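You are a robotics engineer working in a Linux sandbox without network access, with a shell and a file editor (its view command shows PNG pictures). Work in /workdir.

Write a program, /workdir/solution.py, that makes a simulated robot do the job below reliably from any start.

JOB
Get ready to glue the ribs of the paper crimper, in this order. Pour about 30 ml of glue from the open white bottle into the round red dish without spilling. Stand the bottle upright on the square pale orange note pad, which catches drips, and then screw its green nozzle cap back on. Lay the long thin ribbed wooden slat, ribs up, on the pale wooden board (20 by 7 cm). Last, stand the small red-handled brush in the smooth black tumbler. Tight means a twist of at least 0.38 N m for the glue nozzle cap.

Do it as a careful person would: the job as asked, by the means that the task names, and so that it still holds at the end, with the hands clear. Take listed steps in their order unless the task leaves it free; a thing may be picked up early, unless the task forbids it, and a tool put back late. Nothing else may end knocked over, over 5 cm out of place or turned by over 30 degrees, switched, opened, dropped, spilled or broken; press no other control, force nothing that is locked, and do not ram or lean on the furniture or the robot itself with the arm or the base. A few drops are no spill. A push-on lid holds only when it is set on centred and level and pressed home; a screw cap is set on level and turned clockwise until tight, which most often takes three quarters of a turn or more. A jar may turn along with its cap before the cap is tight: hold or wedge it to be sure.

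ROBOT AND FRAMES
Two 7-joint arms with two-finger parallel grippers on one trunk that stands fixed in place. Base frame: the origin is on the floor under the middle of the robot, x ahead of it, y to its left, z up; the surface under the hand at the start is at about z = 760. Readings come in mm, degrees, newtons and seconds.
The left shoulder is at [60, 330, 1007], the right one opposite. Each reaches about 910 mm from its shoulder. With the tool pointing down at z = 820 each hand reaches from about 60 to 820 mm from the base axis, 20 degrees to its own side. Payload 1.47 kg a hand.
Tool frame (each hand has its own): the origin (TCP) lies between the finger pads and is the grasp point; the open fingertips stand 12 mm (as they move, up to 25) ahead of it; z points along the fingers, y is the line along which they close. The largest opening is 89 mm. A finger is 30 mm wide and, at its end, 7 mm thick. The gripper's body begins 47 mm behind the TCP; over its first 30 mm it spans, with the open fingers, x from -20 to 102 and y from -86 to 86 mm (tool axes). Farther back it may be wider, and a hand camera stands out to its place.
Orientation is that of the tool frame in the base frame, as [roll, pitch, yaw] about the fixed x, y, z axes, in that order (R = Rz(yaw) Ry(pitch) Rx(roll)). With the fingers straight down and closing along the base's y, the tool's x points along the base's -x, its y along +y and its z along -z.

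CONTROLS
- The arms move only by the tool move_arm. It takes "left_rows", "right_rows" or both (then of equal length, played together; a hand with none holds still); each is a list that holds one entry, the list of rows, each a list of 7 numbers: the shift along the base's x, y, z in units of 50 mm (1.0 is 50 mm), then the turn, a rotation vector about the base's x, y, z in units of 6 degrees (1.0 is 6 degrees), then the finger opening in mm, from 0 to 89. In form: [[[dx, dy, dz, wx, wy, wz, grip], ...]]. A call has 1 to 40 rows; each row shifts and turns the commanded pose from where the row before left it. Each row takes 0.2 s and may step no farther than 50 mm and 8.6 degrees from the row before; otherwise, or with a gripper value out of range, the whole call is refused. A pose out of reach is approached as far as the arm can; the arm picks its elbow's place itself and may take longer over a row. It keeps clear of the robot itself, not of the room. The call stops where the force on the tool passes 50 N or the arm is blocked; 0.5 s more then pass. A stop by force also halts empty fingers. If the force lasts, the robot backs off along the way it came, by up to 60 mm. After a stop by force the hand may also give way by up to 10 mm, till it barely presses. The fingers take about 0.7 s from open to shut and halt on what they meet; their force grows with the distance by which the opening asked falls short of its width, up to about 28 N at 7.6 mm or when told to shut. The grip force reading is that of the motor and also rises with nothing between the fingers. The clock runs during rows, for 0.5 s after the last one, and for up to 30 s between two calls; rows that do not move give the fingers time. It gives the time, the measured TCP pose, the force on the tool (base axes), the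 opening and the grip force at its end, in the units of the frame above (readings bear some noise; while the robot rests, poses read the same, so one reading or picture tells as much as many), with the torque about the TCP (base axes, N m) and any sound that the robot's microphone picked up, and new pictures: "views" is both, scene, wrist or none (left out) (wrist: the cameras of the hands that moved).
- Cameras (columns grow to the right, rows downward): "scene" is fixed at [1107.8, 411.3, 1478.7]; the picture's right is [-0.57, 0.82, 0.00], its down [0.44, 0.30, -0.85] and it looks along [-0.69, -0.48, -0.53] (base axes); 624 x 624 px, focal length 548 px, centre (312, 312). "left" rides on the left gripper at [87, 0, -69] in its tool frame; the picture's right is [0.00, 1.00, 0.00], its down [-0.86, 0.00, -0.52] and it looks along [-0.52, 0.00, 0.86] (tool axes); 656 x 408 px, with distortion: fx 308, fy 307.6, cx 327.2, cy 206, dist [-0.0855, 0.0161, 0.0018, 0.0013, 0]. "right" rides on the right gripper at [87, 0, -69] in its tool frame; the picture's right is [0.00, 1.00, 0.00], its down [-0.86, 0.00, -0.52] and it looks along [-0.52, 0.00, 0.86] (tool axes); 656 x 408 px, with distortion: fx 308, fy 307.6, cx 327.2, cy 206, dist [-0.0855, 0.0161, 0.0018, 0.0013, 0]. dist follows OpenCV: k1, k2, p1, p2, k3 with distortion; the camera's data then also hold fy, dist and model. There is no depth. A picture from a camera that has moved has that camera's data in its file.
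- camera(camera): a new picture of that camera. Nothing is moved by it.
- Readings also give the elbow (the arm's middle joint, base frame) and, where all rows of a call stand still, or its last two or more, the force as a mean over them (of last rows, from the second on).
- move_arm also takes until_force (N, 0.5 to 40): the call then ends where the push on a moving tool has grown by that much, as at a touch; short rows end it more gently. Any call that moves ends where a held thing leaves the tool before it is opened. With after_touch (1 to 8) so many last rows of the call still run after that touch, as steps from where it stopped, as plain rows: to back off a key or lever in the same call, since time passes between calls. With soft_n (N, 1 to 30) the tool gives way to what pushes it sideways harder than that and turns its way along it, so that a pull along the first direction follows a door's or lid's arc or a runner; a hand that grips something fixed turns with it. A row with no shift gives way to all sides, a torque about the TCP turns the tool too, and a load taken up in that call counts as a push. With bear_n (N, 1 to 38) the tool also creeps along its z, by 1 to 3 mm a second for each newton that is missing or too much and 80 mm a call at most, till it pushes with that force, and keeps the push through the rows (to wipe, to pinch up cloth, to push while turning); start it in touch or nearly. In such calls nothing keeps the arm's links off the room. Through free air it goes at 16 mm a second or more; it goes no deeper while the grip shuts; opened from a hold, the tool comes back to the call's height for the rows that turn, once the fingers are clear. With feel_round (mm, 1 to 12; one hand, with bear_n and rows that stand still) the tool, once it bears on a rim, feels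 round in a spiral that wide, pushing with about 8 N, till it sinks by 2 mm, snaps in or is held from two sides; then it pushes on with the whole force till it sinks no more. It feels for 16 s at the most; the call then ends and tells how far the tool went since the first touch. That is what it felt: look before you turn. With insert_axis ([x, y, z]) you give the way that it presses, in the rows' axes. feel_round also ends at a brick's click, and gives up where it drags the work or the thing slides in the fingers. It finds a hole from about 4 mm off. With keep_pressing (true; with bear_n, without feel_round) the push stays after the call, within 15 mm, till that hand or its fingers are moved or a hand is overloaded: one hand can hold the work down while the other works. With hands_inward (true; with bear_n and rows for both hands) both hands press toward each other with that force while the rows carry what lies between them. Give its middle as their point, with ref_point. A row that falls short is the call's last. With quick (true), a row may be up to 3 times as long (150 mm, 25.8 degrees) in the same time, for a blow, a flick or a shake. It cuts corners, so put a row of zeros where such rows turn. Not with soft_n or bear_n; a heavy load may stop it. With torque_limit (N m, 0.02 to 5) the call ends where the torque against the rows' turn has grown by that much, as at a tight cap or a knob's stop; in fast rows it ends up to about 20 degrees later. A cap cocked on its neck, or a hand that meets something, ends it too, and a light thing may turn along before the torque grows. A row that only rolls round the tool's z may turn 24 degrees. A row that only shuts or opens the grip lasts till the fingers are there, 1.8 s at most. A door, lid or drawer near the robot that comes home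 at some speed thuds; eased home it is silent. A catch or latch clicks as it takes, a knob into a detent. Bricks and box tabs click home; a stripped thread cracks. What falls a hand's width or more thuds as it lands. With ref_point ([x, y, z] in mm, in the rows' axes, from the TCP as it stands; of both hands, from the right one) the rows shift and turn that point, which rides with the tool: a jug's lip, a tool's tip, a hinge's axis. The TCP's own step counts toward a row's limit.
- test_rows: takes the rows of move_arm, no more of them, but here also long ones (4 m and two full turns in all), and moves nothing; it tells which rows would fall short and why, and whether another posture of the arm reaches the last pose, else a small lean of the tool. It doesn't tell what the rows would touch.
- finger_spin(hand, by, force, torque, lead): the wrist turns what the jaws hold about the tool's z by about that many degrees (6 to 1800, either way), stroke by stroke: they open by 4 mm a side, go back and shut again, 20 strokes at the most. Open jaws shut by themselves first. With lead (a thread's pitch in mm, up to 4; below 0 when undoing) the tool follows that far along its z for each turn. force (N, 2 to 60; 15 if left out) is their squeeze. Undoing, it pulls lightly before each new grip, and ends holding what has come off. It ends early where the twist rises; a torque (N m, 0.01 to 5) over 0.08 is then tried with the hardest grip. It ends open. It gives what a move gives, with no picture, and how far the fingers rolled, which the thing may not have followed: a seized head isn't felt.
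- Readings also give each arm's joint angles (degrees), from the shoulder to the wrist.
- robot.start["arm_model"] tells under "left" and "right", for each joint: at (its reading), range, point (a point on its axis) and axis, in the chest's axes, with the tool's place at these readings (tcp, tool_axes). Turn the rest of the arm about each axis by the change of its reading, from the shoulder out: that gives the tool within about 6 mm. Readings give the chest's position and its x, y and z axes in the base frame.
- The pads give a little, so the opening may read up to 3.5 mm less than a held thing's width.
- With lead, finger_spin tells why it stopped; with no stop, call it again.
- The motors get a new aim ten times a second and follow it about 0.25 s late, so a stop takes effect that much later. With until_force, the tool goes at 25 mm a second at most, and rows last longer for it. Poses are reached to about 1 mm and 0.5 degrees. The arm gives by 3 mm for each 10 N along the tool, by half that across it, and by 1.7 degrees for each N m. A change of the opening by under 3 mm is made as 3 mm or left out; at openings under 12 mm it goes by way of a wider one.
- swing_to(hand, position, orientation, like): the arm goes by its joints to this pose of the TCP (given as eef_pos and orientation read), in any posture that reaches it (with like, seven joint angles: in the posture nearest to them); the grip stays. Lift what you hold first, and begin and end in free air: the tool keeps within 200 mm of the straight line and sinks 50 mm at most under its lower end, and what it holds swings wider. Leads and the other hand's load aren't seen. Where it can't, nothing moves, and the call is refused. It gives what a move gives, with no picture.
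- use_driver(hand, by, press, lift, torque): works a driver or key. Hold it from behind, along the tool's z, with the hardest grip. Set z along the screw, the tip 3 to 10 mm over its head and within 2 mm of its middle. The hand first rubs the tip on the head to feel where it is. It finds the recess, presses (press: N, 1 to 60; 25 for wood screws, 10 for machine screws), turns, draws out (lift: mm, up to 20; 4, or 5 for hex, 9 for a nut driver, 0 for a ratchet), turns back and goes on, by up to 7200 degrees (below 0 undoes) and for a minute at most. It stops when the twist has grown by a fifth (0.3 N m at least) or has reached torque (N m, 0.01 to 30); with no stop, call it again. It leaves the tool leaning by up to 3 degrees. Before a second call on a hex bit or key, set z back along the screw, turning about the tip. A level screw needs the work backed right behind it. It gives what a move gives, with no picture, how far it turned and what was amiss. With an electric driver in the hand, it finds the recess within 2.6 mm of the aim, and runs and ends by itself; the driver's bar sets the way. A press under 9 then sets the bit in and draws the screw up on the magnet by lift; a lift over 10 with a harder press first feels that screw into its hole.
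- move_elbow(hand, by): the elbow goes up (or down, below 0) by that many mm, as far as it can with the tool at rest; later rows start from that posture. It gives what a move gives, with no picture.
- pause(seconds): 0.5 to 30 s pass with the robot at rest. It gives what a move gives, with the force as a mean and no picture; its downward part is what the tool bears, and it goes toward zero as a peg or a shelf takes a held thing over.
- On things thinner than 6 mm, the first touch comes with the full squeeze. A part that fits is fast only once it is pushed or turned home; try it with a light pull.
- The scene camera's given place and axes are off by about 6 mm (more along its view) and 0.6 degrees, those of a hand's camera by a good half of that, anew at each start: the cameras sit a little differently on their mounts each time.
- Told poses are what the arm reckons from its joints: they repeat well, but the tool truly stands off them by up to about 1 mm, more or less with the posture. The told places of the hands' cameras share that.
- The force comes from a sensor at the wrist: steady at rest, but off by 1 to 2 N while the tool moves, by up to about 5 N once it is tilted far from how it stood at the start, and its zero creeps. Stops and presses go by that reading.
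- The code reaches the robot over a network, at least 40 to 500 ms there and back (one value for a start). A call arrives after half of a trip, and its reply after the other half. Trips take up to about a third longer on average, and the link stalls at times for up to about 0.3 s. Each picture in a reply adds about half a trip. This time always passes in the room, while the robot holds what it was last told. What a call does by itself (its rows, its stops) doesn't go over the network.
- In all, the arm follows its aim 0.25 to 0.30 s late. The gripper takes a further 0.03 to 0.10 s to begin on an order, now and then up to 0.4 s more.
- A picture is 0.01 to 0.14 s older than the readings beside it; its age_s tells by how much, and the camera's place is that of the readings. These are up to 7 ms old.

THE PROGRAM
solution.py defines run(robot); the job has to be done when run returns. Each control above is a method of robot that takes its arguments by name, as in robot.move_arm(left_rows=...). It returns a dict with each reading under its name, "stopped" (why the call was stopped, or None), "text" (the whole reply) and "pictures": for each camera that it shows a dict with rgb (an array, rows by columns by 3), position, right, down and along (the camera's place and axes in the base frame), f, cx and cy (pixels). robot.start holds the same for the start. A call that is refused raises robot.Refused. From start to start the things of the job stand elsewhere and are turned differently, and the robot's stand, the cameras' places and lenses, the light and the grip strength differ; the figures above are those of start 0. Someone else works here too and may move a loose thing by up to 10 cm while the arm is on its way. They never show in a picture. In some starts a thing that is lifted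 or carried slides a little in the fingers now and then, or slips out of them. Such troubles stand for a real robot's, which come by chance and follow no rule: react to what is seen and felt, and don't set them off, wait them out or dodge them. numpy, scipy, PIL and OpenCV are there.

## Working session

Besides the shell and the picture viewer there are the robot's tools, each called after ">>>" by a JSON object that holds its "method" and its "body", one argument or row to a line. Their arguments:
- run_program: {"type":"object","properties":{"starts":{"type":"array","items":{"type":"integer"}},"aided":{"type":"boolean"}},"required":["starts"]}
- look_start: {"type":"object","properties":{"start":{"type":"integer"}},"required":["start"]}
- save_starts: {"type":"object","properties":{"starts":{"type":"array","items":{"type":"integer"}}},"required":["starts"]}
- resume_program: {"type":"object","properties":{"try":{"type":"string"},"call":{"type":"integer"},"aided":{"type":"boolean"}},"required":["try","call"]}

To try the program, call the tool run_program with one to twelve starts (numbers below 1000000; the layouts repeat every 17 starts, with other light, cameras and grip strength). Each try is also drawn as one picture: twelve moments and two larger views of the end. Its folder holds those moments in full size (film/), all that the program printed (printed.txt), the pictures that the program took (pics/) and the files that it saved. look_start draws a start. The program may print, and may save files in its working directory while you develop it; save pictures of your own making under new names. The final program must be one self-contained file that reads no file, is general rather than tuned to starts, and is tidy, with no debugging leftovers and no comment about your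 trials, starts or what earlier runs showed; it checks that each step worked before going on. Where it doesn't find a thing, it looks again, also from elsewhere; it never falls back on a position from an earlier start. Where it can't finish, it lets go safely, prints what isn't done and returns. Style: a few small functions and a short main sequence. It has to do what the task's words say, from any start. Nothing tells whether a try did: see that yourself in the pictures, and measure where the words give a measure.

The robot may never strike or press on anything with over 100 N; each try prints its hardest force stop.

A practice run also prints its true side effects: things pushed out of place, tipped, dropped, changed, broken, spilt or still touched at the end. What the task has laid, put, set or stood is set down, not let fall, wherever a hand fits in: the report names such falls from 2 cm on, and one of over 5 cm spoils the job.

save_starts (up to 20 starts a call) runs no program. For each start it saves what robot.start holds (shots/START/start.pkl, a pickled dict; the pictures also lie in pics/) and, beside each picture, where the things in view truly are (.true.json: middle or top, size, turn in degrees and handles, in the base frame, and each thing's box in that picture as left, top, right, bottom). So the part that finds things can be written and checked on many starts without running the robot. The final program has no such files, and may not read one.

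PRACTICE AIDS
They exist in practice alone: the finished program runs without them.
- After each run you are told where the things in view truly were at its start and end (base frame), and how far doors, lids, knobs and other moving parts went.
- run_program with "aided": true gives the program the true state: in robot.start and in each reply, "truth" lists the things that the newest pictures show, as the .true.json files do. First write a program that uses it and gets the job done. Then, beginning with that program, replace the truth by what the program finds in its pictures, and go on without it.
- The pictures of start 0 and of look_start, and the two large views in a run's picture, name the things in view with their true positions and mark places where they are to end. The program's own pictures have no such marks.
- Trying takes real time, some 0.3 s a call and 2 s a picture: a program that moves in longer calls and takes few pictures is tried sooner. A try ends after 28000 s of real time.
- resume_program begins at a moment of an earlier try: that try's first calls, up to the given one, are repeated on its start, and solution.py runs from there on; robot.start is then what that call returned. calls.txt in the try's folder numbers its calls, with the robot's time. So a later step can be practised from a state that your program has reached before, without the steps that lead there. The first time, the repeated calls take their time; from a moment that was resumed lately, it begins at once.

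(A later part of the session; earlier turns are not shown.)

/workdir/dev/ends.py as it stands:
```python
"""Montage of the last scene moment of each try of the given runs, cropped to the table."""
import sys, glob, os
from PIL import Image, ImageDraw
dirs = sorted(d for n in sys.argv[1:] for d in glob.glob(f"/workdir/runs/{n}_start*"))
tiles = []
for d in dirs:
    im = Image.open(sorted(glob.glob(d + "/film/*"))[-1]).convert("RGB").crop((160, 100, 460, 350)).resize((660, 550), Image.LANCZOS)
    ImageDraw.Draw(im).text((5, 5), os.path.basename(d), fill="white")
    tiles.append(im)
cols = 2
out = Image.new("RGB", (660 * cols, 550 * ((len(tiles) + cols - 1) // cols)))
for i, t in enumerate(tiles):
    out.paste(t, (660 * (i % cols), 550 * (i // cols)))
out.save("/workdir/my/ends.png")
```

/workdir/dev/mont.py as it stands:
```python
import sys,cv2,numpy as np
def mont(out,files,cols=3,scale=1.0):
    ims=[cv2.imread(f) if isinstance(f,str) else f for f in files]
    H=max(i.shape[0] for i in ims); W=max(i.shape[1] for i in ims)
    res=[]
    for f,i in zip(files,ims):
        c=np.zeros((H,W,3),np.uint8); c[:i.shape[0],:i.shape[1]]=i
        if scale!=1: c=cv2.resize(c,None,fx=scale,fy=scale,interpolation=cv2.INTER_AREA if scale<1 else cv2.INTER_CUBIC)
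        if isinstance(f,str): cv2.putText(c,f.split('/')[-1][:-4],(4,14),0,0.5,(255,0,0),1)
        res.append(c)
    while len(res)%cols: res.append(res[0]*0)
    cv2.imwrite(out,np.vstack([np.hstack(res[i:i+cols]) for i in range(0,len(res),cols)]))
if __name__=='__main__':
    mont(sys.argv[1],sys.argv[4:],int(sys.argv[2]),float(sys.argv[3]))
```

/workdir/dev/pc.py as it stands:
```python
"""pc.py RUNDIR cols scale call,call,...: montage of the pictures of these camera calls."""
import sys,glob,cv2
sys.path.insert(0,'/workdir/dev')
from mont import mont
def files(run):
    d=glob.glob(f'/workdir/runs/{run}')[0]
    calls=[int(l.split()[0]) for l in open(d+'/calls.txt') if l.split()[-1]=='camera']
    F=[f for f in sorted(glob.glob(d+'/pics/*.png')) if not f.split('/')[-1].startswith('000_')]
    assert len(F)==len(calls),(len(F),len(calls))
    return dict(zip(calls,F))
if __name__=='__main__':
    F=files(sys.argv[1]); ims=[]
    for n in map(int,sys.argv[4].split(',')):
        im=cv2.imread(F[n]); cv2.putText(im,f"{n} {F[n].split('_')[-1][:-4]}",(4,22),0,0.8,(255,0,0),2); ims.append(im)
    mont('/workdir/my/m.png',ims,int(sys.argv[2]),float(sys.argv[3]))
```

View /workdir/my/m615.png

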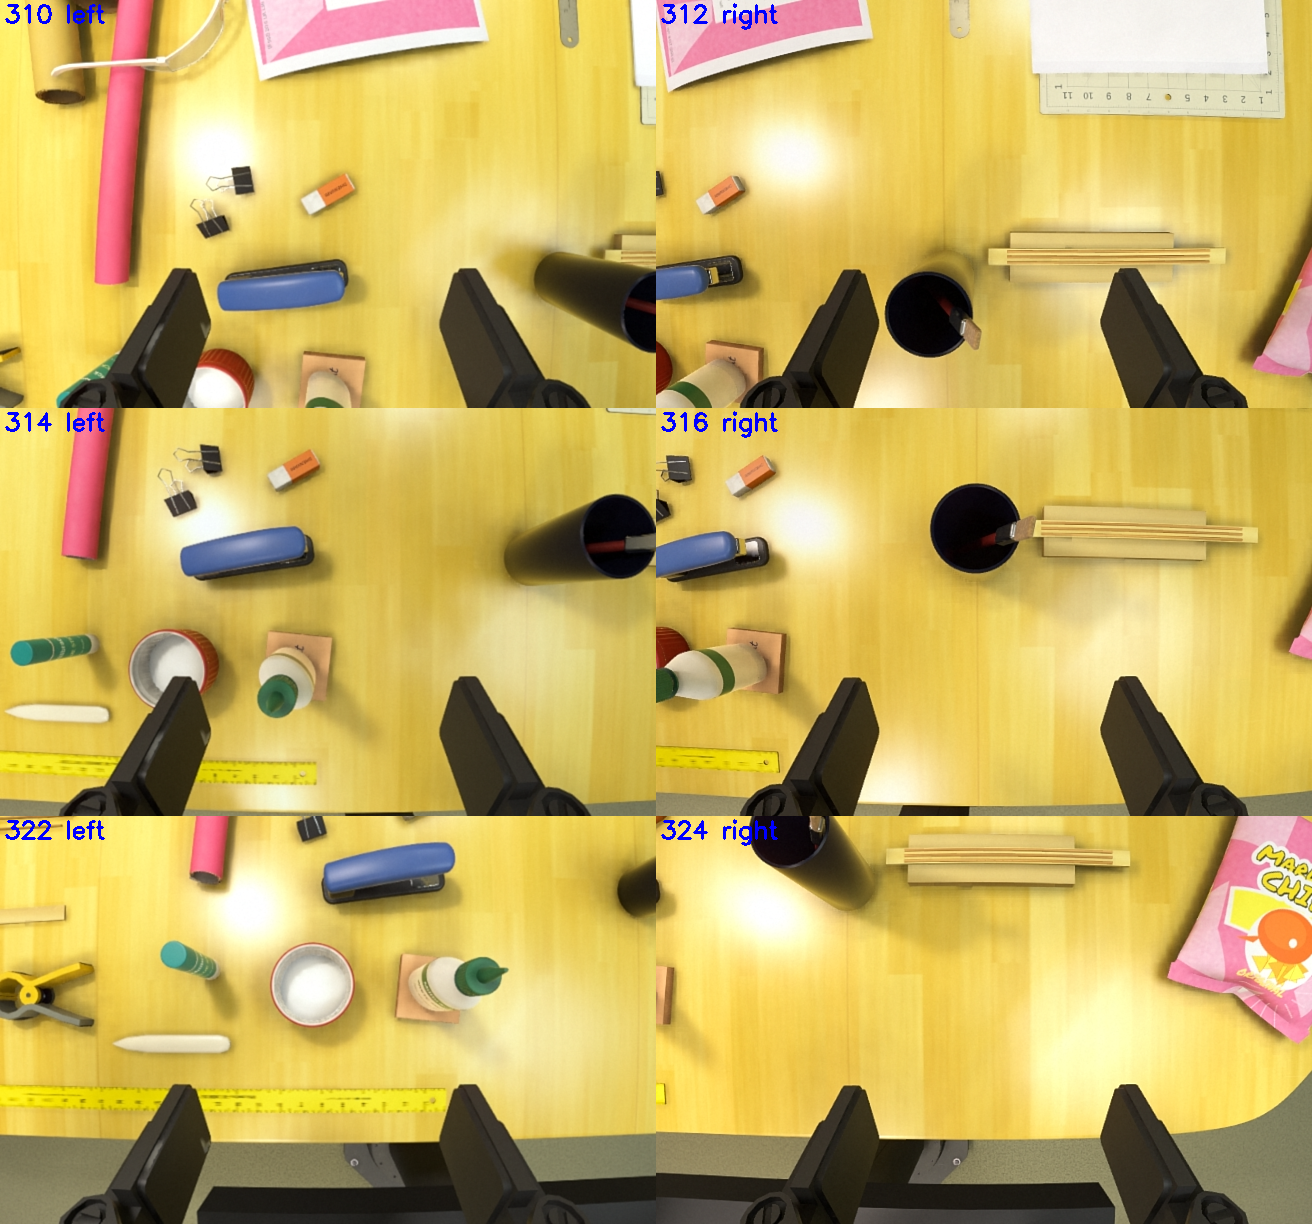

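View /workdir/my/m612.png

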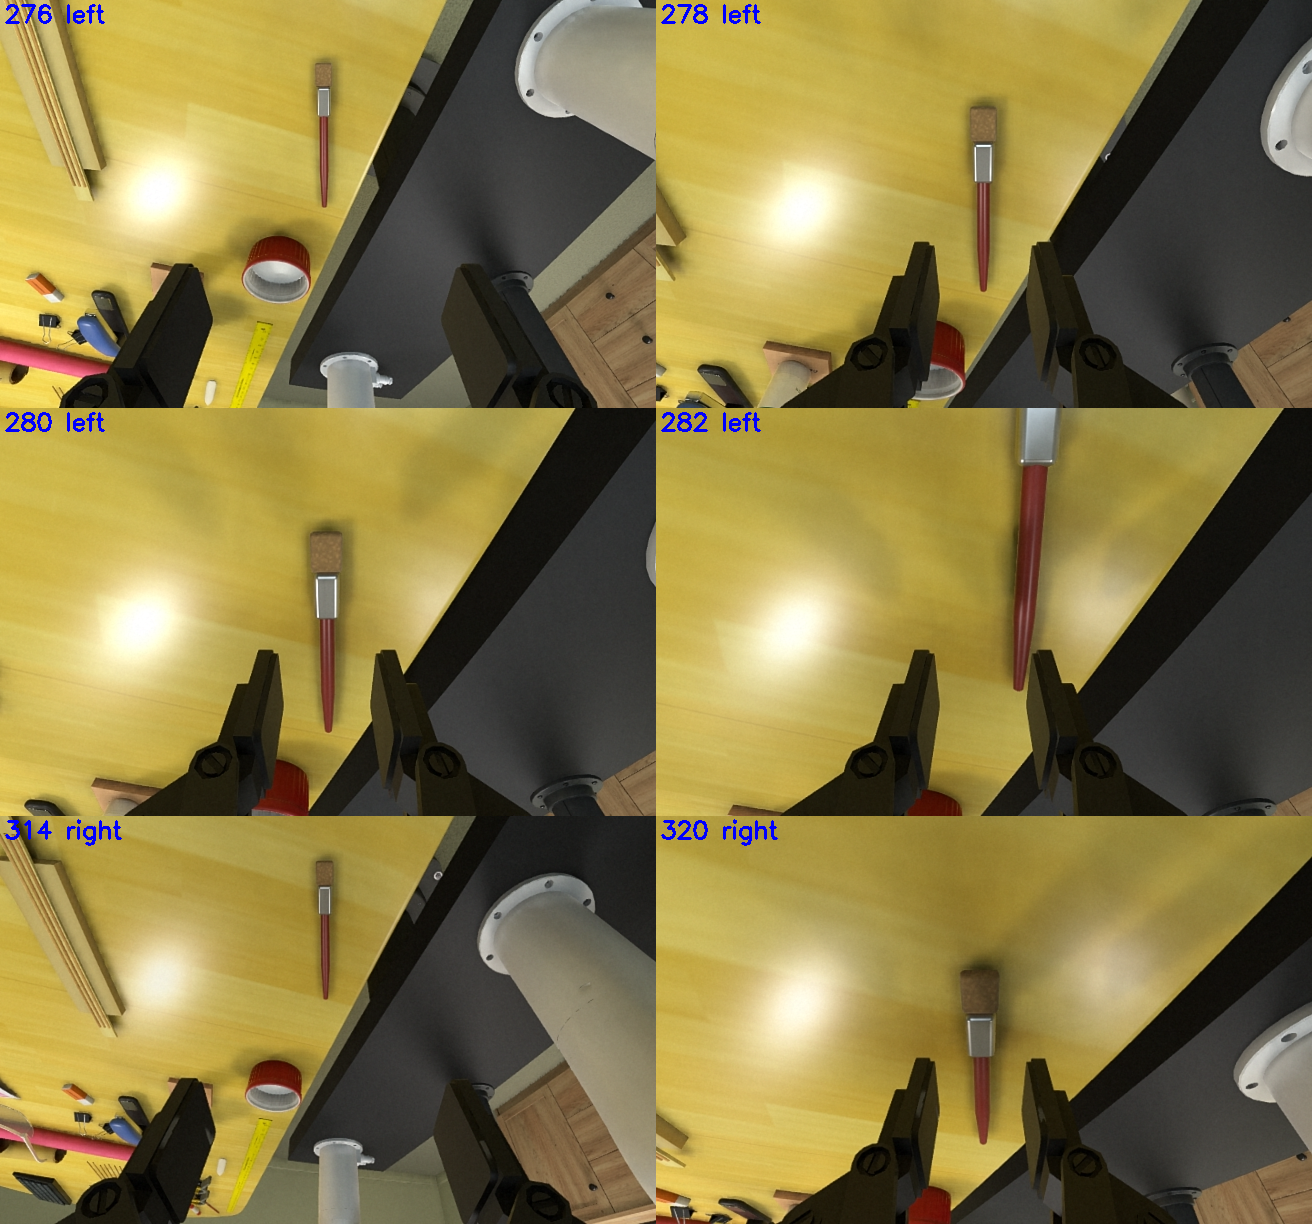

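View /workdir/my/m613.png

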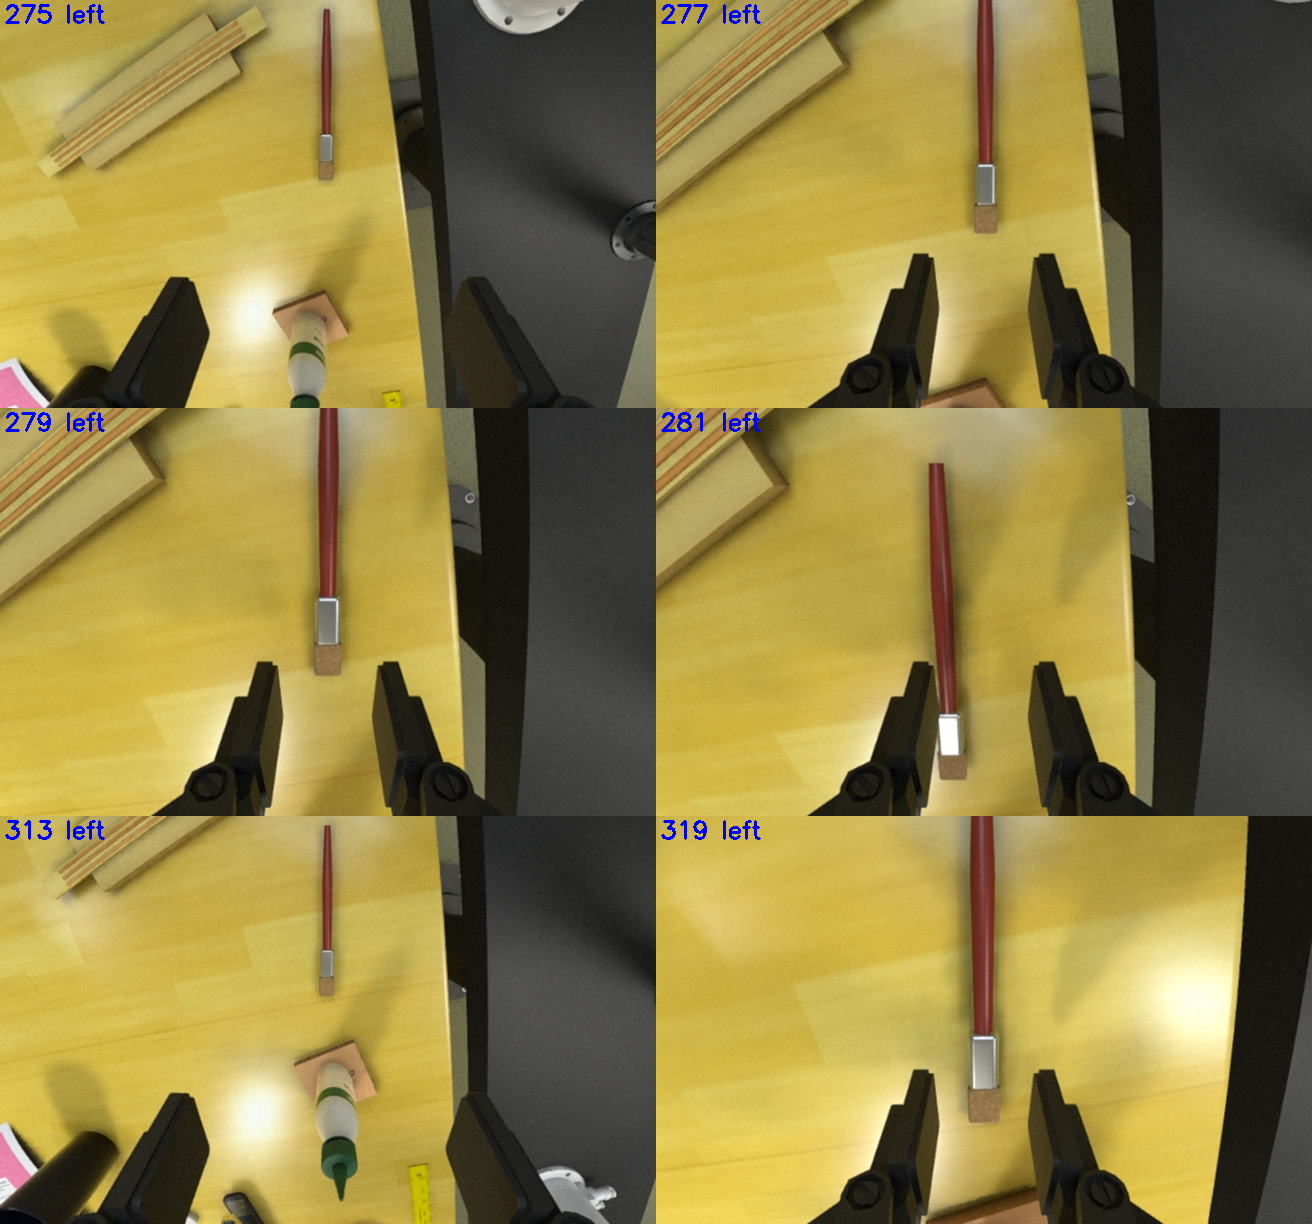

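>>> {"method": "run_program", "body": {
  "starts": [616,617,618,619]
}}

```text
start 616: the program ran to its end; ended at 670 s after 378 calls; force stops 0; side effects: none; picture: runs/056_start616/film.png
truly, at the start (base frame, mm): white glue bottle middle [524.0, 4.0, 823.0], turned -23.0 degrees; glue dish middle [346.0, 260.0, 783.0], turned -112.0 degrees; sticky notes middle [348.0, 133.0, 765.0], turned -125.0 degrees; three-rib crimper slat middle [641.0, -245.0, 762.0], turned -90.0 degrees; scrap board middle [508.0, -302.0, 766.0], turned 61.0 degrees; glue brush middle [323.0, -260.0, 765.0], turned 93.0 degrees; black tumbler middle [731.0, 127.0, 823.0], turned -14.0 degrees; glue nozzle cap middle [410.0, -50.0, 783.0], turned 90.0 degrees; stapler arm middle [535.0, 272.0, 801.0], turned to -0.0 degrees (shut 0.0, open 9.0); stapler middle [535.0, 270.0, 776.0], turned 98.0 degrees; glue stick cap middle [430.0, 480.0, 842.0], turned 90.0 degrees
truly, at the end (base frame, mm): white glue bottle middle [349.0, 136.0, 833.0], turned 38.0 degrees; glue dish middle [346.0, 260.0, 783.0], turned -112.0 degrees; sticky notes middle [348.0, 134.0, 765.0], turned -125.0 degrees; three-rib crimper slat middle [510.0, -301.0, 774.0], turned 61.0 degrees; scrap board middle [508.0, -302.0, 766.0], turned 61.0 degrees; glue brush middle [731.0, 129.0, 848.0], turned -22.0 degrees; black tumbler middle [731.0, 127.0, 823.0], turned -14.0 degrees; glue stick cap middle [430.0, 480.0, 842.0], turned 90.0 degrees; glue stick middle [430.0, 480.0, 804.0], turned 90.0 degrees; bone folder middle [340.0, 530.0, 763.0], turned 90.0 degrees; finished prop bag middle [500.0, -600.0, 783.0]; yardstick middle [270.0, 650.0, 761.0], turned 90.0 degrees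; spring clamp arm middle [382.0, 699.0, 773.0], turned to -0.0 degrees (shut 0.0, open 36.0); spring clamp middle [413.0, 695.0, 773.0], turned 90.0 degrees; glue nozzle cap middle [349.0, 136.0, 907.0], turned -172.0 degrees; stapler arm middle [535.0, 272.0, 801.0], turned to -0.0 degrees (shut 0.0, open 9.0)
truly, parts that move: stapler arm turns from 0 (shut) to 9 (open) degrees: -0 at the start, -0 to -0 on the way, -0 at the end; binder clip handle turns from 0 (shut) to 42 (open) degrees: -0 at the start, -0 to -0 on the way, -0 at the end; binder clip handle turns from 0 (shut) to 42 (open) degrees: -0 at the start, -0 to -0 on the way, -0 at the end; binder clip handle turns from 0 (shut) to 42 (open) degrees: -0 at the start, -0 to -0 on the way, -0 at the end; spring clamp arm turns from 0 (shut) to 36 (open) degrees: -0 at the start, -0 to -0 on the way, -0 at the end; left glasses arm turns from 0 (shut) to 72 (open) degrees: 0 at the start, 0 to 0 on the way, 0 at the end
Beginning again: the fingers did not close on the slat.
Done, with about 34 ml of glue in the dish.

start 617: the program ran to its end; ended at 624 s after 332 calls; force stops 0; side effects: none; picture: runs/056_start617/film.png
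truly, at the start (base frame, mm): white glue bottle middle [371.0, 104.0, 823.0], turned 94.0 degrees; glue dish middle [414.0, 291.0, 783.0], turned 158.0 degrees; sticky notes middle [458.0, 39.0, 765.0], turned 85.0 degrees; three-rib crimper slat middle [701.0, 38.0, 762.0], turned 90.0 degrees; scrap board middle [527.0, -140.0, 766.0], turned 85.0 degrees; glue brush middle [336.0, -236.0, 765.0], turned 68.0 degrees; black tumbler middle [634.0, -48.0, 823.0], turned -78.0 degrees; glue nozzle cap middle [410.0, -50.0, 783.0], turned 90.0 degrees; stapler arm middle [535.0, 272.0, 801.0], turned to -0.0 degrees (shut 0.0, open 9.0); stapler middle [535.0, 270.0, 776.0], turned 98.0 degrees; glue stick cap middle [430.0, 480.0, 842.0], turned 90.0 degrees; eraser middle [640.0, 220.0, 766.0], turned 120.0 degrees
truly, at the end (base frame, mm): white glue bottle middle [463.0, 37.0, 833.0], turned 90.0 degrees; glue dish middle [414.0, 291.0, 783.0], turned 158.0 degrees; sticky notes middle [459.0, 39.0, 765.0], turned 85.0 degrees; three-rib crimper slat middle [529.0, -140.0, 774.0], turned 85.0 degrees; scrap board middle [527.0, -140.0, 766.0], turned 85.0 degrees; glue brush middle [635.0, -65.0, 847.0], turned -85.0 degrees; black tumbler middle [634.0, -48.0, 823.0], turned -78.0 degrees; glue stick cap middle [430.0, 480.0, 842.0], turned 90.0 degrees; glue stick middle [430.0, 480.0, 804.0], turned 90.0 degrees; bone folder middle [340.0, 530.0, 763.0], turned 90.0 degrees; finished prop bag middle [500.0, -600.0, 783.0]; yardstick middle [270.0, 650.0, 761.0], turned 90.0 degrees; spring clamp arm middle [382.0, 699.0, 773.0], turned to -0.0 degrees (shut 0.0, open 36.0); spring clamp middle [413.0, 695.0, 773.0], turned 90.0 degrees; stapler arm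 middle [535.0, 272.0, 801.0], turned to -0.0 degrees (shut 0.0, open 9.0); stapler middle [535.0, 270.0, 776.0], turned 98.0 degrees
truly, parts that move: stapler arm turns from 0 (shut) to 9 (open) degrees: -0 at the start, -0 to -0 on the way, -0 at the end; binder clip handle turns from 0 (shut) to 42 (open) degrees: -0 at the start, -0 to -0 on the way, -0 at the end; binder clip handle turns from 0 (shut) to 42 (open) degrees: -0 at the start, -0 to -0 on the way, -0 at the end; spring clamp arm turns from 0 (shut) to 36 (open) degrees: -0 at the start, -0 to -0 on the way, -0 at the end; binder clip handle turns from 0 (shut) to 42 (open) degrees: -0 at the start, -0 to -0 on the way, -0 at the end; left glasses arm turns from 0 (shut) to 72 (open) degrees: 0 at the start, 0 to 0 on the way, 0 at the end
Done, with about 32 ml of glue in the dish.

start 618: the program ran to its end; ended at 735 s after 413 calls; force stops 0; side effects: none; picture: runs/056_start618/film.png
truly, at the start (base frame, mm): white glue bottle middle [367.0, 136.0, 823.0], turned 113.0 degrees; glue dish middle [401.0, 401.0, 783.0], turned -158.0 degrees; sticky notes middle [257.0, -21.0, 765.0], turned -27.0 degrees; three-rib crimper slat middle [668.0, -90.0, 762.0], turned 84.0 degrees; scrap board middle [526.0, -296.0, 766.0], turned 118.0 degrees; glue brush middle [345.0, -223.0, 765.0], turned -119.0 degrees; black tumbler middle [556.0, 125.0, 823.0], turned 1.0 degrees; glue nozzle cap middle [410.0, 0.0, 783.0], turned 90.0 degrees; stapler arm middle [535.0, 322.0, 801.0], turned to -0.0 degrees (shut 0.0, open 9.0)
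truly, at the end (base frame, mm): white glue bottle middle [255.0, -23.0, 833.0], turned 68.0 degrees; glue dish middle [401.0, 401.0, 783.0], turned -158.0 degrees; sticky notes middle [257.0, -21.0, 765.0], turned -28.0 degrees; three-rib crimper slat middle [525.0, -295.0, 774.0], turned 118.0 degrees; scrap board middle [526.0, -296.0, 766.0], turned 118.0 degrees; glue brush middle [555.0, 127.0, 848.0], turned 170.0 degrees; black tumbler middle [556.0, 126.0, 823.0], turned 1.0 degrees; glue stick cap middle [430.0, 530.0, 842.0], turned 90.0 degrees; glue stick middle [430.0, 530.0, 804.0], turned 90.0 degrees; bone folder middle [340.0, 580.0, 763.0], turned 90.0 degrees; finished prop bag middle [500.0, -550.0, 783.0]; yardstick middle [270.0, 700.0, 761.0], turned 90.0 degrees; stapler arm middle [535.0, 322.0, 801.0], turned to -0.0 degrees (shut 0.0, open 9.0); spring clamp arm middle [382.0, 749.0, 773.0], turned to -0.0 degrees (shut 0.0, open 36.0); stapler middle [535.0, 320.0, 776.0], turned 98.0 degrees; spring clamp middle [412.0, 745.0, 773.0], turned 90.0 degrees
truly, parts that move: stapler arm turns from 0 (shut) to 9 (open) degrees: -0 at the start, -0 to -0 on the way, -0 at the end; binder clip handle turns from 0 (shut) to 42 (open) degrees: -0 at the start, -0 to -0 on the way, -0 at the end; binder clip handle turns from 0 (shut) to 42 (open) degrees: -0 at the start, -0 to -0 on the way, -0 at the end; spring clamp arm turns from 0 (shut) to 36 (open) degrees: -0 at the start, -0 to -0 on the way, -0 at the end; binder clip handle turns from 0 (shut) to 42 (open) degrees: -0 at the start, -0 to -0 on the way, -0 at the end; left glasses arm turns from 0 (shut) to 72 (open) degrees: 0 at the start, 0 to 0 on the way, 0 at the end
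Beginning again: the cap slipped.
Done, with about 31 ml of glue in the dish.

start 619: the program ran to its end; ended at 586 s after 376 calls; force stops 0; side effects: none; picture: runs/056_start619/film.png
truly, at the start (base frame, mm): white glue bottle middle [572.0, 70.0, 823.0], turned 149.0 degrees; glue dish middle [370.0, 119.0, 783.0], turned -156.0 degrees; sticky notes middle [370.0, -70.0, 765.0], turned -21.0 degrees; three-rib crimper slat middle [785.0, -90.0, 763.0], turned -166.0 degrees; scrap board middle [594.0, -129.0, 766.0], turned -89.0 degrees; glue brush middle [423.0, -242.0, 765.0], turned 133.0 degrees; black tumbler middle [727.0, 94.0, 823.0], turned 51.0 degrees; glue nozzle cap middle [460.0, -50.0, 783.0], turned 90.0 degrees
truly, at the end (base frame, mm): white glue bottle middle [371.0, -68.0, 833.0], turned 167.0 degrees; glue dish middle [370.0, 119.0, 783.0], turned -156.0 degrees; sticky notes middle [371.0, -70.0, 765.0], turned -21.0 degrees; three-rib crimper slat middle [593.0, -129.0, 774.0], turned 90.0 degrees; scrap board middle [594.0, -129.0, 766.0], turned -89.0 degrees; glue brush middle [735.0, 97.0, 842.0], turned 48.0 degrees; black tumbler middle [727.0, 94.0, 823.0], turned 51.0 degrees; glue stick cap middle [480.0, 480.0, 842.0], turned 90.0 degrees; glue stick middle [480.0, 480.0, 804.0], turned 90.0 degrees; bone folder middle [390.0, 530.0, 763.0], turned 90.0 degrees; yardstick middle [320.0, 650.0, 761.0], turned 90.0 degrees; spring clamp arm middle [432.0, 699.0, 773.0], turned to -0.0 degrees (shut 0.0, open 36.0); finished prop bag middle [550.0, -600.0, 783.0]; spring clamp middle [463.0, 695.0, 773.0], turned 90.0 degrees
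truly, parts that move: stapler arm turns from 0 (shut) to 9 (open) degrees: -0 at the start, -0 to -0 on the way, -0 at the end; binder clip handle turns from 0 (shut) to 42 (open) degrees: -0 at the start, -0 to -0 on the way, -0 at the end; binder clip handle turns from 0 (shut) to 42 (open) degrees: -0 at the start, -0 to -0 on the way, -0 at the end; binder clip handle turns from 0 (shut) to 42 (open) degrees: -0 at the start, -0 to -0 on the way, -0 at the end; spring clamp arm turns from 0 (shut) to 36 (open) degrees: -0 at the start, -0 to -0 on the way, -0 at the end
Beginning again: the fingers did not close on the brush.
Done, with about 31 ml of glue in the dish.
```

```bash
cd /workdir && python dev/ends.py 056
```

```text
(no output)
```

View /workdir/my/ends.png

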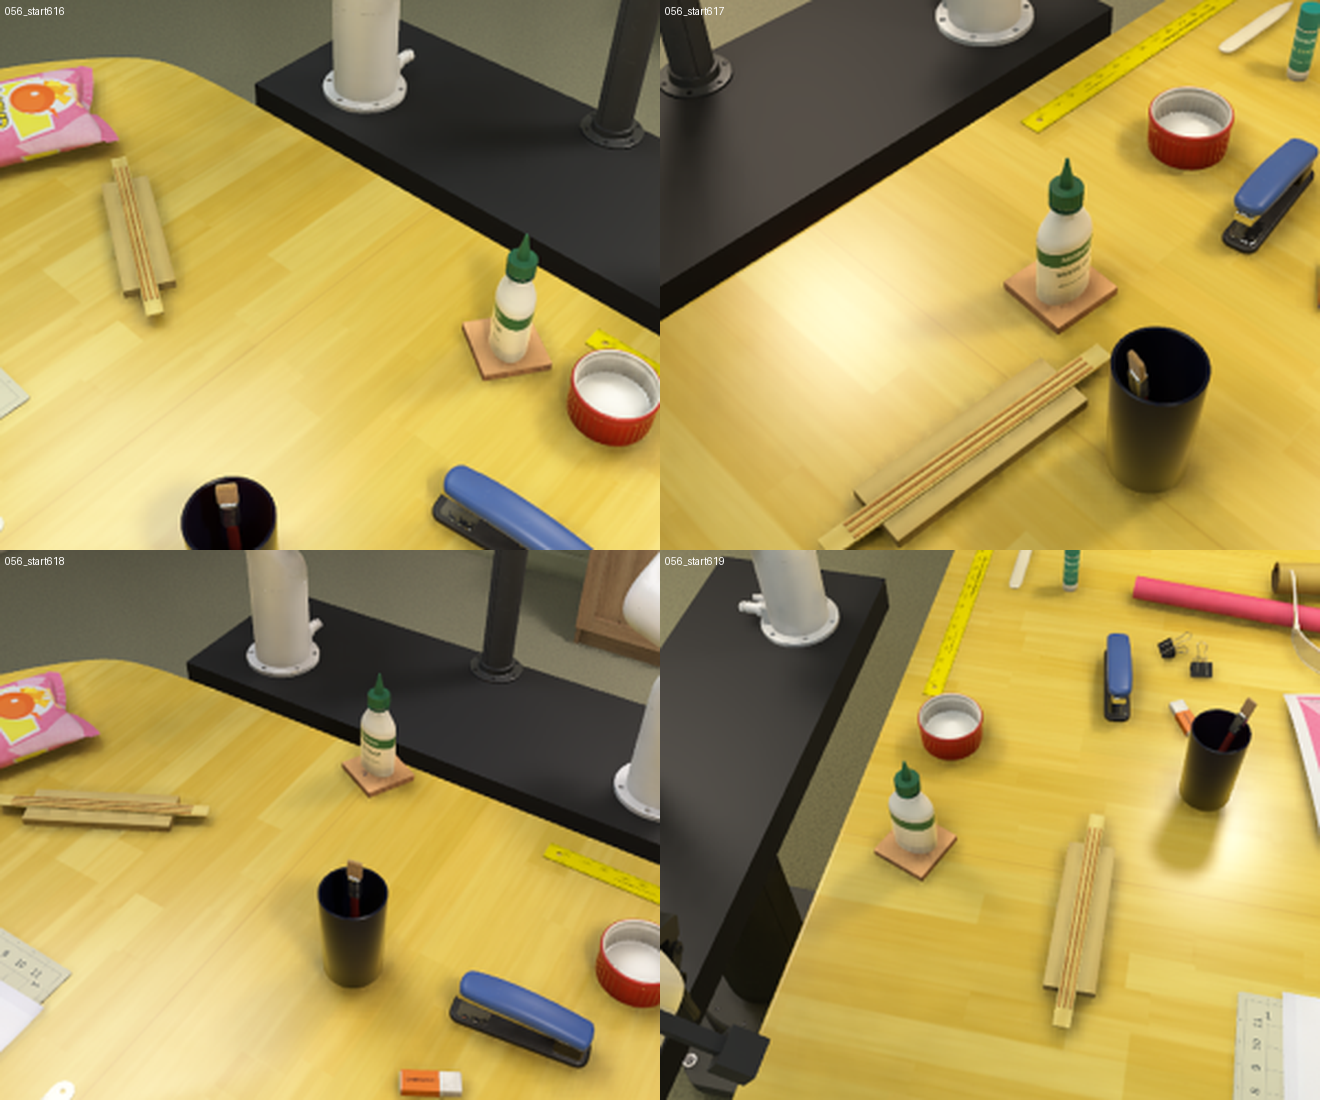

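```bash
cd /workdir && for s in 616 618 619; do echo == $s; awk '{printf "%s:%s ", $1, substr($4,1,4)} END {print ""}' runs/056_start$s/calls.txt | fold -w 220; done
```

```text
== 616
1:swin 2:came 3:swin 4:came 5:swin 6:came 7:swin 8:came 9:swin 10:came 11:swin 12:came 13:swin 14:came 15:swin 16:came 17:swin 18:came 19:swin 20:came 21:swin 22:swin 23:swin 24:came 25:move 26:came 27:move 28:came 29:mo
ve 30:came 31:move 32:move 33:move 34:came 35:move 36:move 37:came 38:move 39:came 40:came 41:move 42:came 43:move 44:came 45:move 46:came 47:move 48:came 49:move 50:came 51:move 52:came 53:move 54:came 55:move 56:came 5
7:move 58:came 59:move 60:came 61:move 62:came 63:move 64:came 65:move 66:came 67:move 68:came 69:move 70:came 71:move 72:came 73:move 74:came 75:move 76:came 77:move 78:came 79:move 80:came 81:move 82:came 83:move 84:ca
me 85:move 86:came 87:move 88:came 89:move 90:came 91:move 92:came 93:move 94:came 95:move 96:came 97:move 98:came 99:move 100:came 101:move 102:came 103:move 104:came 105:move 106:came 107:move 108:came 109:move 110:cam
e 111:move 112:came 113:move 114:came 115:move 116:came 117:move 118:came 119:move 120:paus 121:move 122:move 123:move 124:move 125:swin 126:came 127:came 128:move 129:move 130:came 131:move 132:move 133:swin 134:move 13
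5:move 136:swin 137:swin 138:came 139:swin 140:came 141:swin 142:came 143:swin 144:came 145:swin 146:came 147:swin 148:came 149:swin 150:came 151:swin 152:came 153:swin 154:came 155:swin 156:came 157:swin 158:swin 159:sw
in 160:came 161:move 162:came 163:move 164:came 165:move 166:came 167:move 168:move 169:move 170:move 171:came 172:move 173:came 174:move 175:move 176:move 177:move 178:move 179:move 180:swin 181:swin 182:came 183:move 1
84:came 185:move 186:came 187:move 188:came 189:move 190:move 191:came 192:swin 193:move 194:move 195:move 196:move 197:move 198:move 199:move 200:move 201:move 202:move 203:move 204:move 205:move 206:move 207:move 208:m
ove 209:move 210:move 211:move 212:move 213:move 214:swin 215:move 216:move 217:move 218:move 219:swin 220:swin 221:came 222:swin 223:came 224:swin 225:came 226:swin 227:came 228:swin 229:came 230:swin 231:came 232:swin 
233:came 234:swin 235:came 236:swin 237:came 238:swin 239:came 240:swin 241:swin 242:swin 243:came 244:move 245:came 246:move 247:came 248:move 249:came 250:move 251:move 252:move 253:move 254:move 255:move 256:move 257:
move 258:move 259:move 260:move 261:swin 262:swin 263:came 264:swin 265:came 266:swin 267:came 268:swin 269:came 270:swin 271:came 272:swin 273:came 274:swin 275:came 276:swin 277:came 278:swin 279:came 280:swin 281:came
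 282:swin 283:swin 284:swin 285:came 286:move 287:came 288:move 289:came 290:move 291:came 292:move 293:move 294:move 295:move 296:came 297:move 298:move 299:move 300:move 301:move 302:move 303:move 304:move 305:swin 306
:swin 307:came 308:swin 309:came 310:swin 311:came 312:swin 313:came 314:swin 315:came 316:swin 317:came 318:swin 319:came 320:swin 321:came 322:swin 323:came 324:swin 325:came 326:swin 327:swin 328:swin 329:came 330:mov
e 331:came 332:move 333:came 334:move 335:came 336:move 337:move 338:move 339:move 340:came 341:move 342:move 343:swin 344:came 345:came 346:move 347:move 348:move 349:came 350:move 351:move 352:move 353:swin 354:move 35
5:move 356:swin 357:swin 358:came 359:swin 360:came 361:swin 362:came 363:swin 364:came 365:swin 366:came 367:swin 368:came 369:swin 370:came 371:swin 372:came 373:swin 374:came 375:swin 376:came 377:swin 378:swin 
== 618
1:swin 2:came 3:swin 4:came 5:swin 6:came 7:swin 8:came 9:swin 10:came 11:swin 12:came 13:swin 14:came 15:swin 16:came 17:swin 18:came 19:swin 20:came 21:swin 22:swin 23:swin 24:came 25:move 26:came 27:move 28:came 29:mo
ve 30:came 31:move 32:move 33:move 34:came 35:move 36:move 37:came 38:move 39:came 40:came 41:move 42:came 43:move 44:came 45:move 46:came 47:move 48:came 49:move 50:came 51:move 52:came 53:move 54:came 55:move 56:came 5
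7:move 58:came 59:move 60:came 61:move 62:came 63:move 64:came 65:move 66:came 67:move 68:came 69:move 70:came 71:move 72:came 73:move 74:came 75:move 76:came 77:move 78:came 79:move 80:came 81:move 82:came 83:move 84:ca
me 85:move 86:came 87:move 88:came 89:move 90:came 91:move 92:came 93:move 94:came 95:move 96:came 97:move 98:came 99:move 100:came 101:move 102:came 103:move 104:came 105:move 106:came 107:move 108:came 109:move 110:cam
e 111:move 112:paus 113:move 114:move 115:move 116:move 117:swin 118:came 119:came 120:move 121:move 122:came 123:move 124:move 125:swin 126:move 127:move 128:swin 129:swin 130:came 131:swin 132:came 133:swin 134:came 13
5:swin 136:came 137:swin 138:came 139:swin 140:came 141:swin 142:came 143:swin 144:came 145:swin 146:came 147:swin 148:came 149:swin 150:swin 151:swin 152:came 153:move 154:came 155:move 156:came 157:move 158:came 159:mo
ve 160:move 161:move 162:paus 163:move 164:move 165:move 166:move 167:move 168:move 169:move 170:swin 171:swin 172:came 173:swin 174:came 175:swin 176:came 177:swin 178:came 179:swin 180:came 181:swin 182:came 183:swin 1
84:came 185:swin 186:came 187:swin 188:came 189:swin 190:came 191:swin 192:swin 193:swin 194:came 195:move 196:came 197:move 198:came 199:move 200:came 201:move 202:move 203:move 204:move 205:came 206:move 207:move 208:m
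ove 209:move 210:move 211:move 212:move 213:move 214:swin 215:swin 216:came 217:swin 218:came 219:swin 220:came 221:swin 222:came 223:swin 224:came 225:swin 226:came 227:swin 228:came 229:swin 230:came 231:swin 232:came 
233:swin 234:came 235:swin 236:swin 237:swin 238:came 239:move 240:came 241:move 242:came 243:move 244:came 245:move 246:move 247:move 248:move 249:came 250:move 251:came 252:move 253:move 254:move 255:move 256:move 257:
move 258:swin 259:swin 260:came 261:move 262:came 263:move 264:came 265:move 266:came 267:move 268:move 269:came 270:swin 271:move 272:move 273:move 274:move 275:move 276:move 277:move 278:move 279:move 280:move 281:move
 282:move 283:move 284:move 285:move 286:move 287:move 288:move 289:move 290:move 291:swin 292:move 293:move 294:move 295:move 296:swin 297:swin 298:came 299:swin 300:came 301:swin 302:came 303:swin 304:came 305:swin 306
:came 307:swin 308:came 309:swin 310:came 311:swin 312:came 313:swin 314:came 315:swin 316:came 317:swin 318:swin 319:swin 320:came 321:move 322:came 323:move 324:came 325:move 326:came 327:move 328:move 329:move 330:mov
e 331:came 332:move 333:move 334:move 335:move 336:move 337:move 338:move 339:move 340:swin 341:swin 342:came 343:swin 344:came 345:swin 346:came 347:swin 348:came 349:swin 350:came 351:swin 352:came 353:swin 354:came 35
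5:swin 356:came 357:swin 358:came 359:swin 360:came 361:swin 362:swin 363:swin 364:came 365:move 366:came 367:move 368:came 369:move 370:came 371:move 372:move 373:move 374:move 375:came 376:move 377:move 378:swin 379:ca
me 380:came 381:move 382:move 383:move 384:came 385:move 386:move 387:move 388:swin 389:move 390:move 391:swin 392:swin 393:came 394:swin 395:came 396:swin 397:came 398:swin 399:came 400:swin 401:came 402:swin 403:came 4
04:swin 405:came 406:swin 407:came 408:swin 409:came 410:swin 411:came 412:swin 413:swin 
== 619
1:swin 2:came 3:swin 4:came 5:swin 6:came 7:swin 8:came 9:swin 10:came 11:swin 12:came 13:swin 14:came 15:swin 16:came 17:swin 18:came 19:swin 20:came 21:swin 22:swin 23:swin 24:came 25:move 26:came 27:move 28:came 29:mo
ve 30:came 31:move 32:move 33:move 34:came 35:move 36:move 37:came 38:move 39:came 40:came 41:move 42:came 43:move 44:came 45:move 46:came 47:move 48:came 49:move 50:came 51:move 52:came 53:move 54:came 55:move 56:came 5
7:move 58:came 59:move 60:came 61:move 62:came 63:move 64:came 65:move 66:came 67:move 68:came 69:move 70:came 71:move 72:came 73:move 74:came 75:move 76:came 77:move 78:came 79:move 80:came 81:move 82:came 83:move 84:ca
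me 85:move 86:came 87:move 88:came 89:move 90:came 91:move 92:came 93:move 94:came 95:move 96:came 97:move 98:came 99:move 100:came 101:move 102:came 103:move 104:came 105:move 106:came 107:move 108:came 109:move 110:cam
e 111:move 112:came 113:move 114:paus 115:move 116:move 117:move 118:move 119:swin 120:came 121:came 122:move 123:move 124:came 125:move 126:move 127:swin 128:move 129:move 130:swin 131:swin 132:came 133:swin 134:came 13
5:swin 136:came 137:swin 138:came 139:swin 140:came 141:swin 142:came 143:swin 144:came 145:swin 146:came 147:swin 148:came 149:swin 150:came 151:swin 152:swin 153:swin 154:came 155:move 156:came 157:move 158:came 159:mo
ve 160:came 161:move 162:move 163:move 164:move 165:came 166:move 167:came 168:move 169:move 170:move 171:move 172:move 173:move 174:move 175:move 176:move 177:move 178:swin 179:swin 180:came 181:move 182:came 183:move 1
84:came 185:move 186:came 187:move 188:move 189:came 190:swin 191:move 192:move 193:move 194:move 195:move 196:move 197:move 198:move 199:move 200:move 201:move 202:move 203:move 204:move 205:move 206:move 207:move 208:m
ove 209:move 210:move 211:move 212:swin 213:move 214:move 215:move 216:move 217:swin 218:swin 219:came 220:swin 221:came 222:swin 223:came 224:swin 225:came 226:swin 227:came 228:swin 229:came 230:swin 231:came 232:swin 
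233:came 234:swin 235:came 236:swin 237:came 238:swin 239:swin 240:swin 241:came 242:move 243:came 244:move 245:came 246:move 247:came 248:move 249:move 250:move 251:move 252:came 253:move 254:move 255:move 256:move 257:
move 258:move 259:move 260:move 261:swin 262:swin 263:came 264:swin 265:came 266:swin 267:came 268:swin 269:came 270:swin 271:came 272:swin 273:came 274:swin 275:came 276:swin 277:came 278:swin 279:came 280:swin 281:came
 282:swin 283:swin 284:swin 285:came 286:move 287:came 288:move 289:came 290:move 291:came 292:move 293:move 294:move 295:move 296:move 297:move 298:move 299:move 300:move 301:move 302:move 303:swin 304:swin 305:came 306
:swin 307:came 308:swin 309:came 310:swin 311:came 312:swin 313:came 314:swin 315:came 316:swin 317:came 318:swin 319:came 320:swin 321:came 322:swin 323:came 324:swin 325:swin 326:swin 327:came 328:move 329:came 330:mov
e 331:came 332:move 333:came 334:move 335:move 336:move 337:move 338:came 339:move 340:move 341:swin 342:came 343:came 344:move 345:move 346:move 347:came 348:move 349:move 350:move 351:swin 352:move 353:move 354:swin 35
5:swin 356:came 357:swin 358:came 359:swin 360:came 361:swin 362:came 363:swin 364:came 365:swin 366:came 367:swin 368:came 369:swin 370:came 371:swin 372:came 373:swin 374:came 375:swin 376:swin 
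```

```bash
cd /workdir && python dev/pc.py 056_start616 2 0.8 247,249,239,281,289,291 && cp my/m.png my/m616.png && python dev/pc.py 056_start618 2 0.8 158,194,200,205,238,244,249,251 && cp my/m.png my/m618.png && python dev/pc.py 056_start619 2 0.8 289,291,327,333 && cp my/m.png my/m619.png
```

```text
(no output)
```

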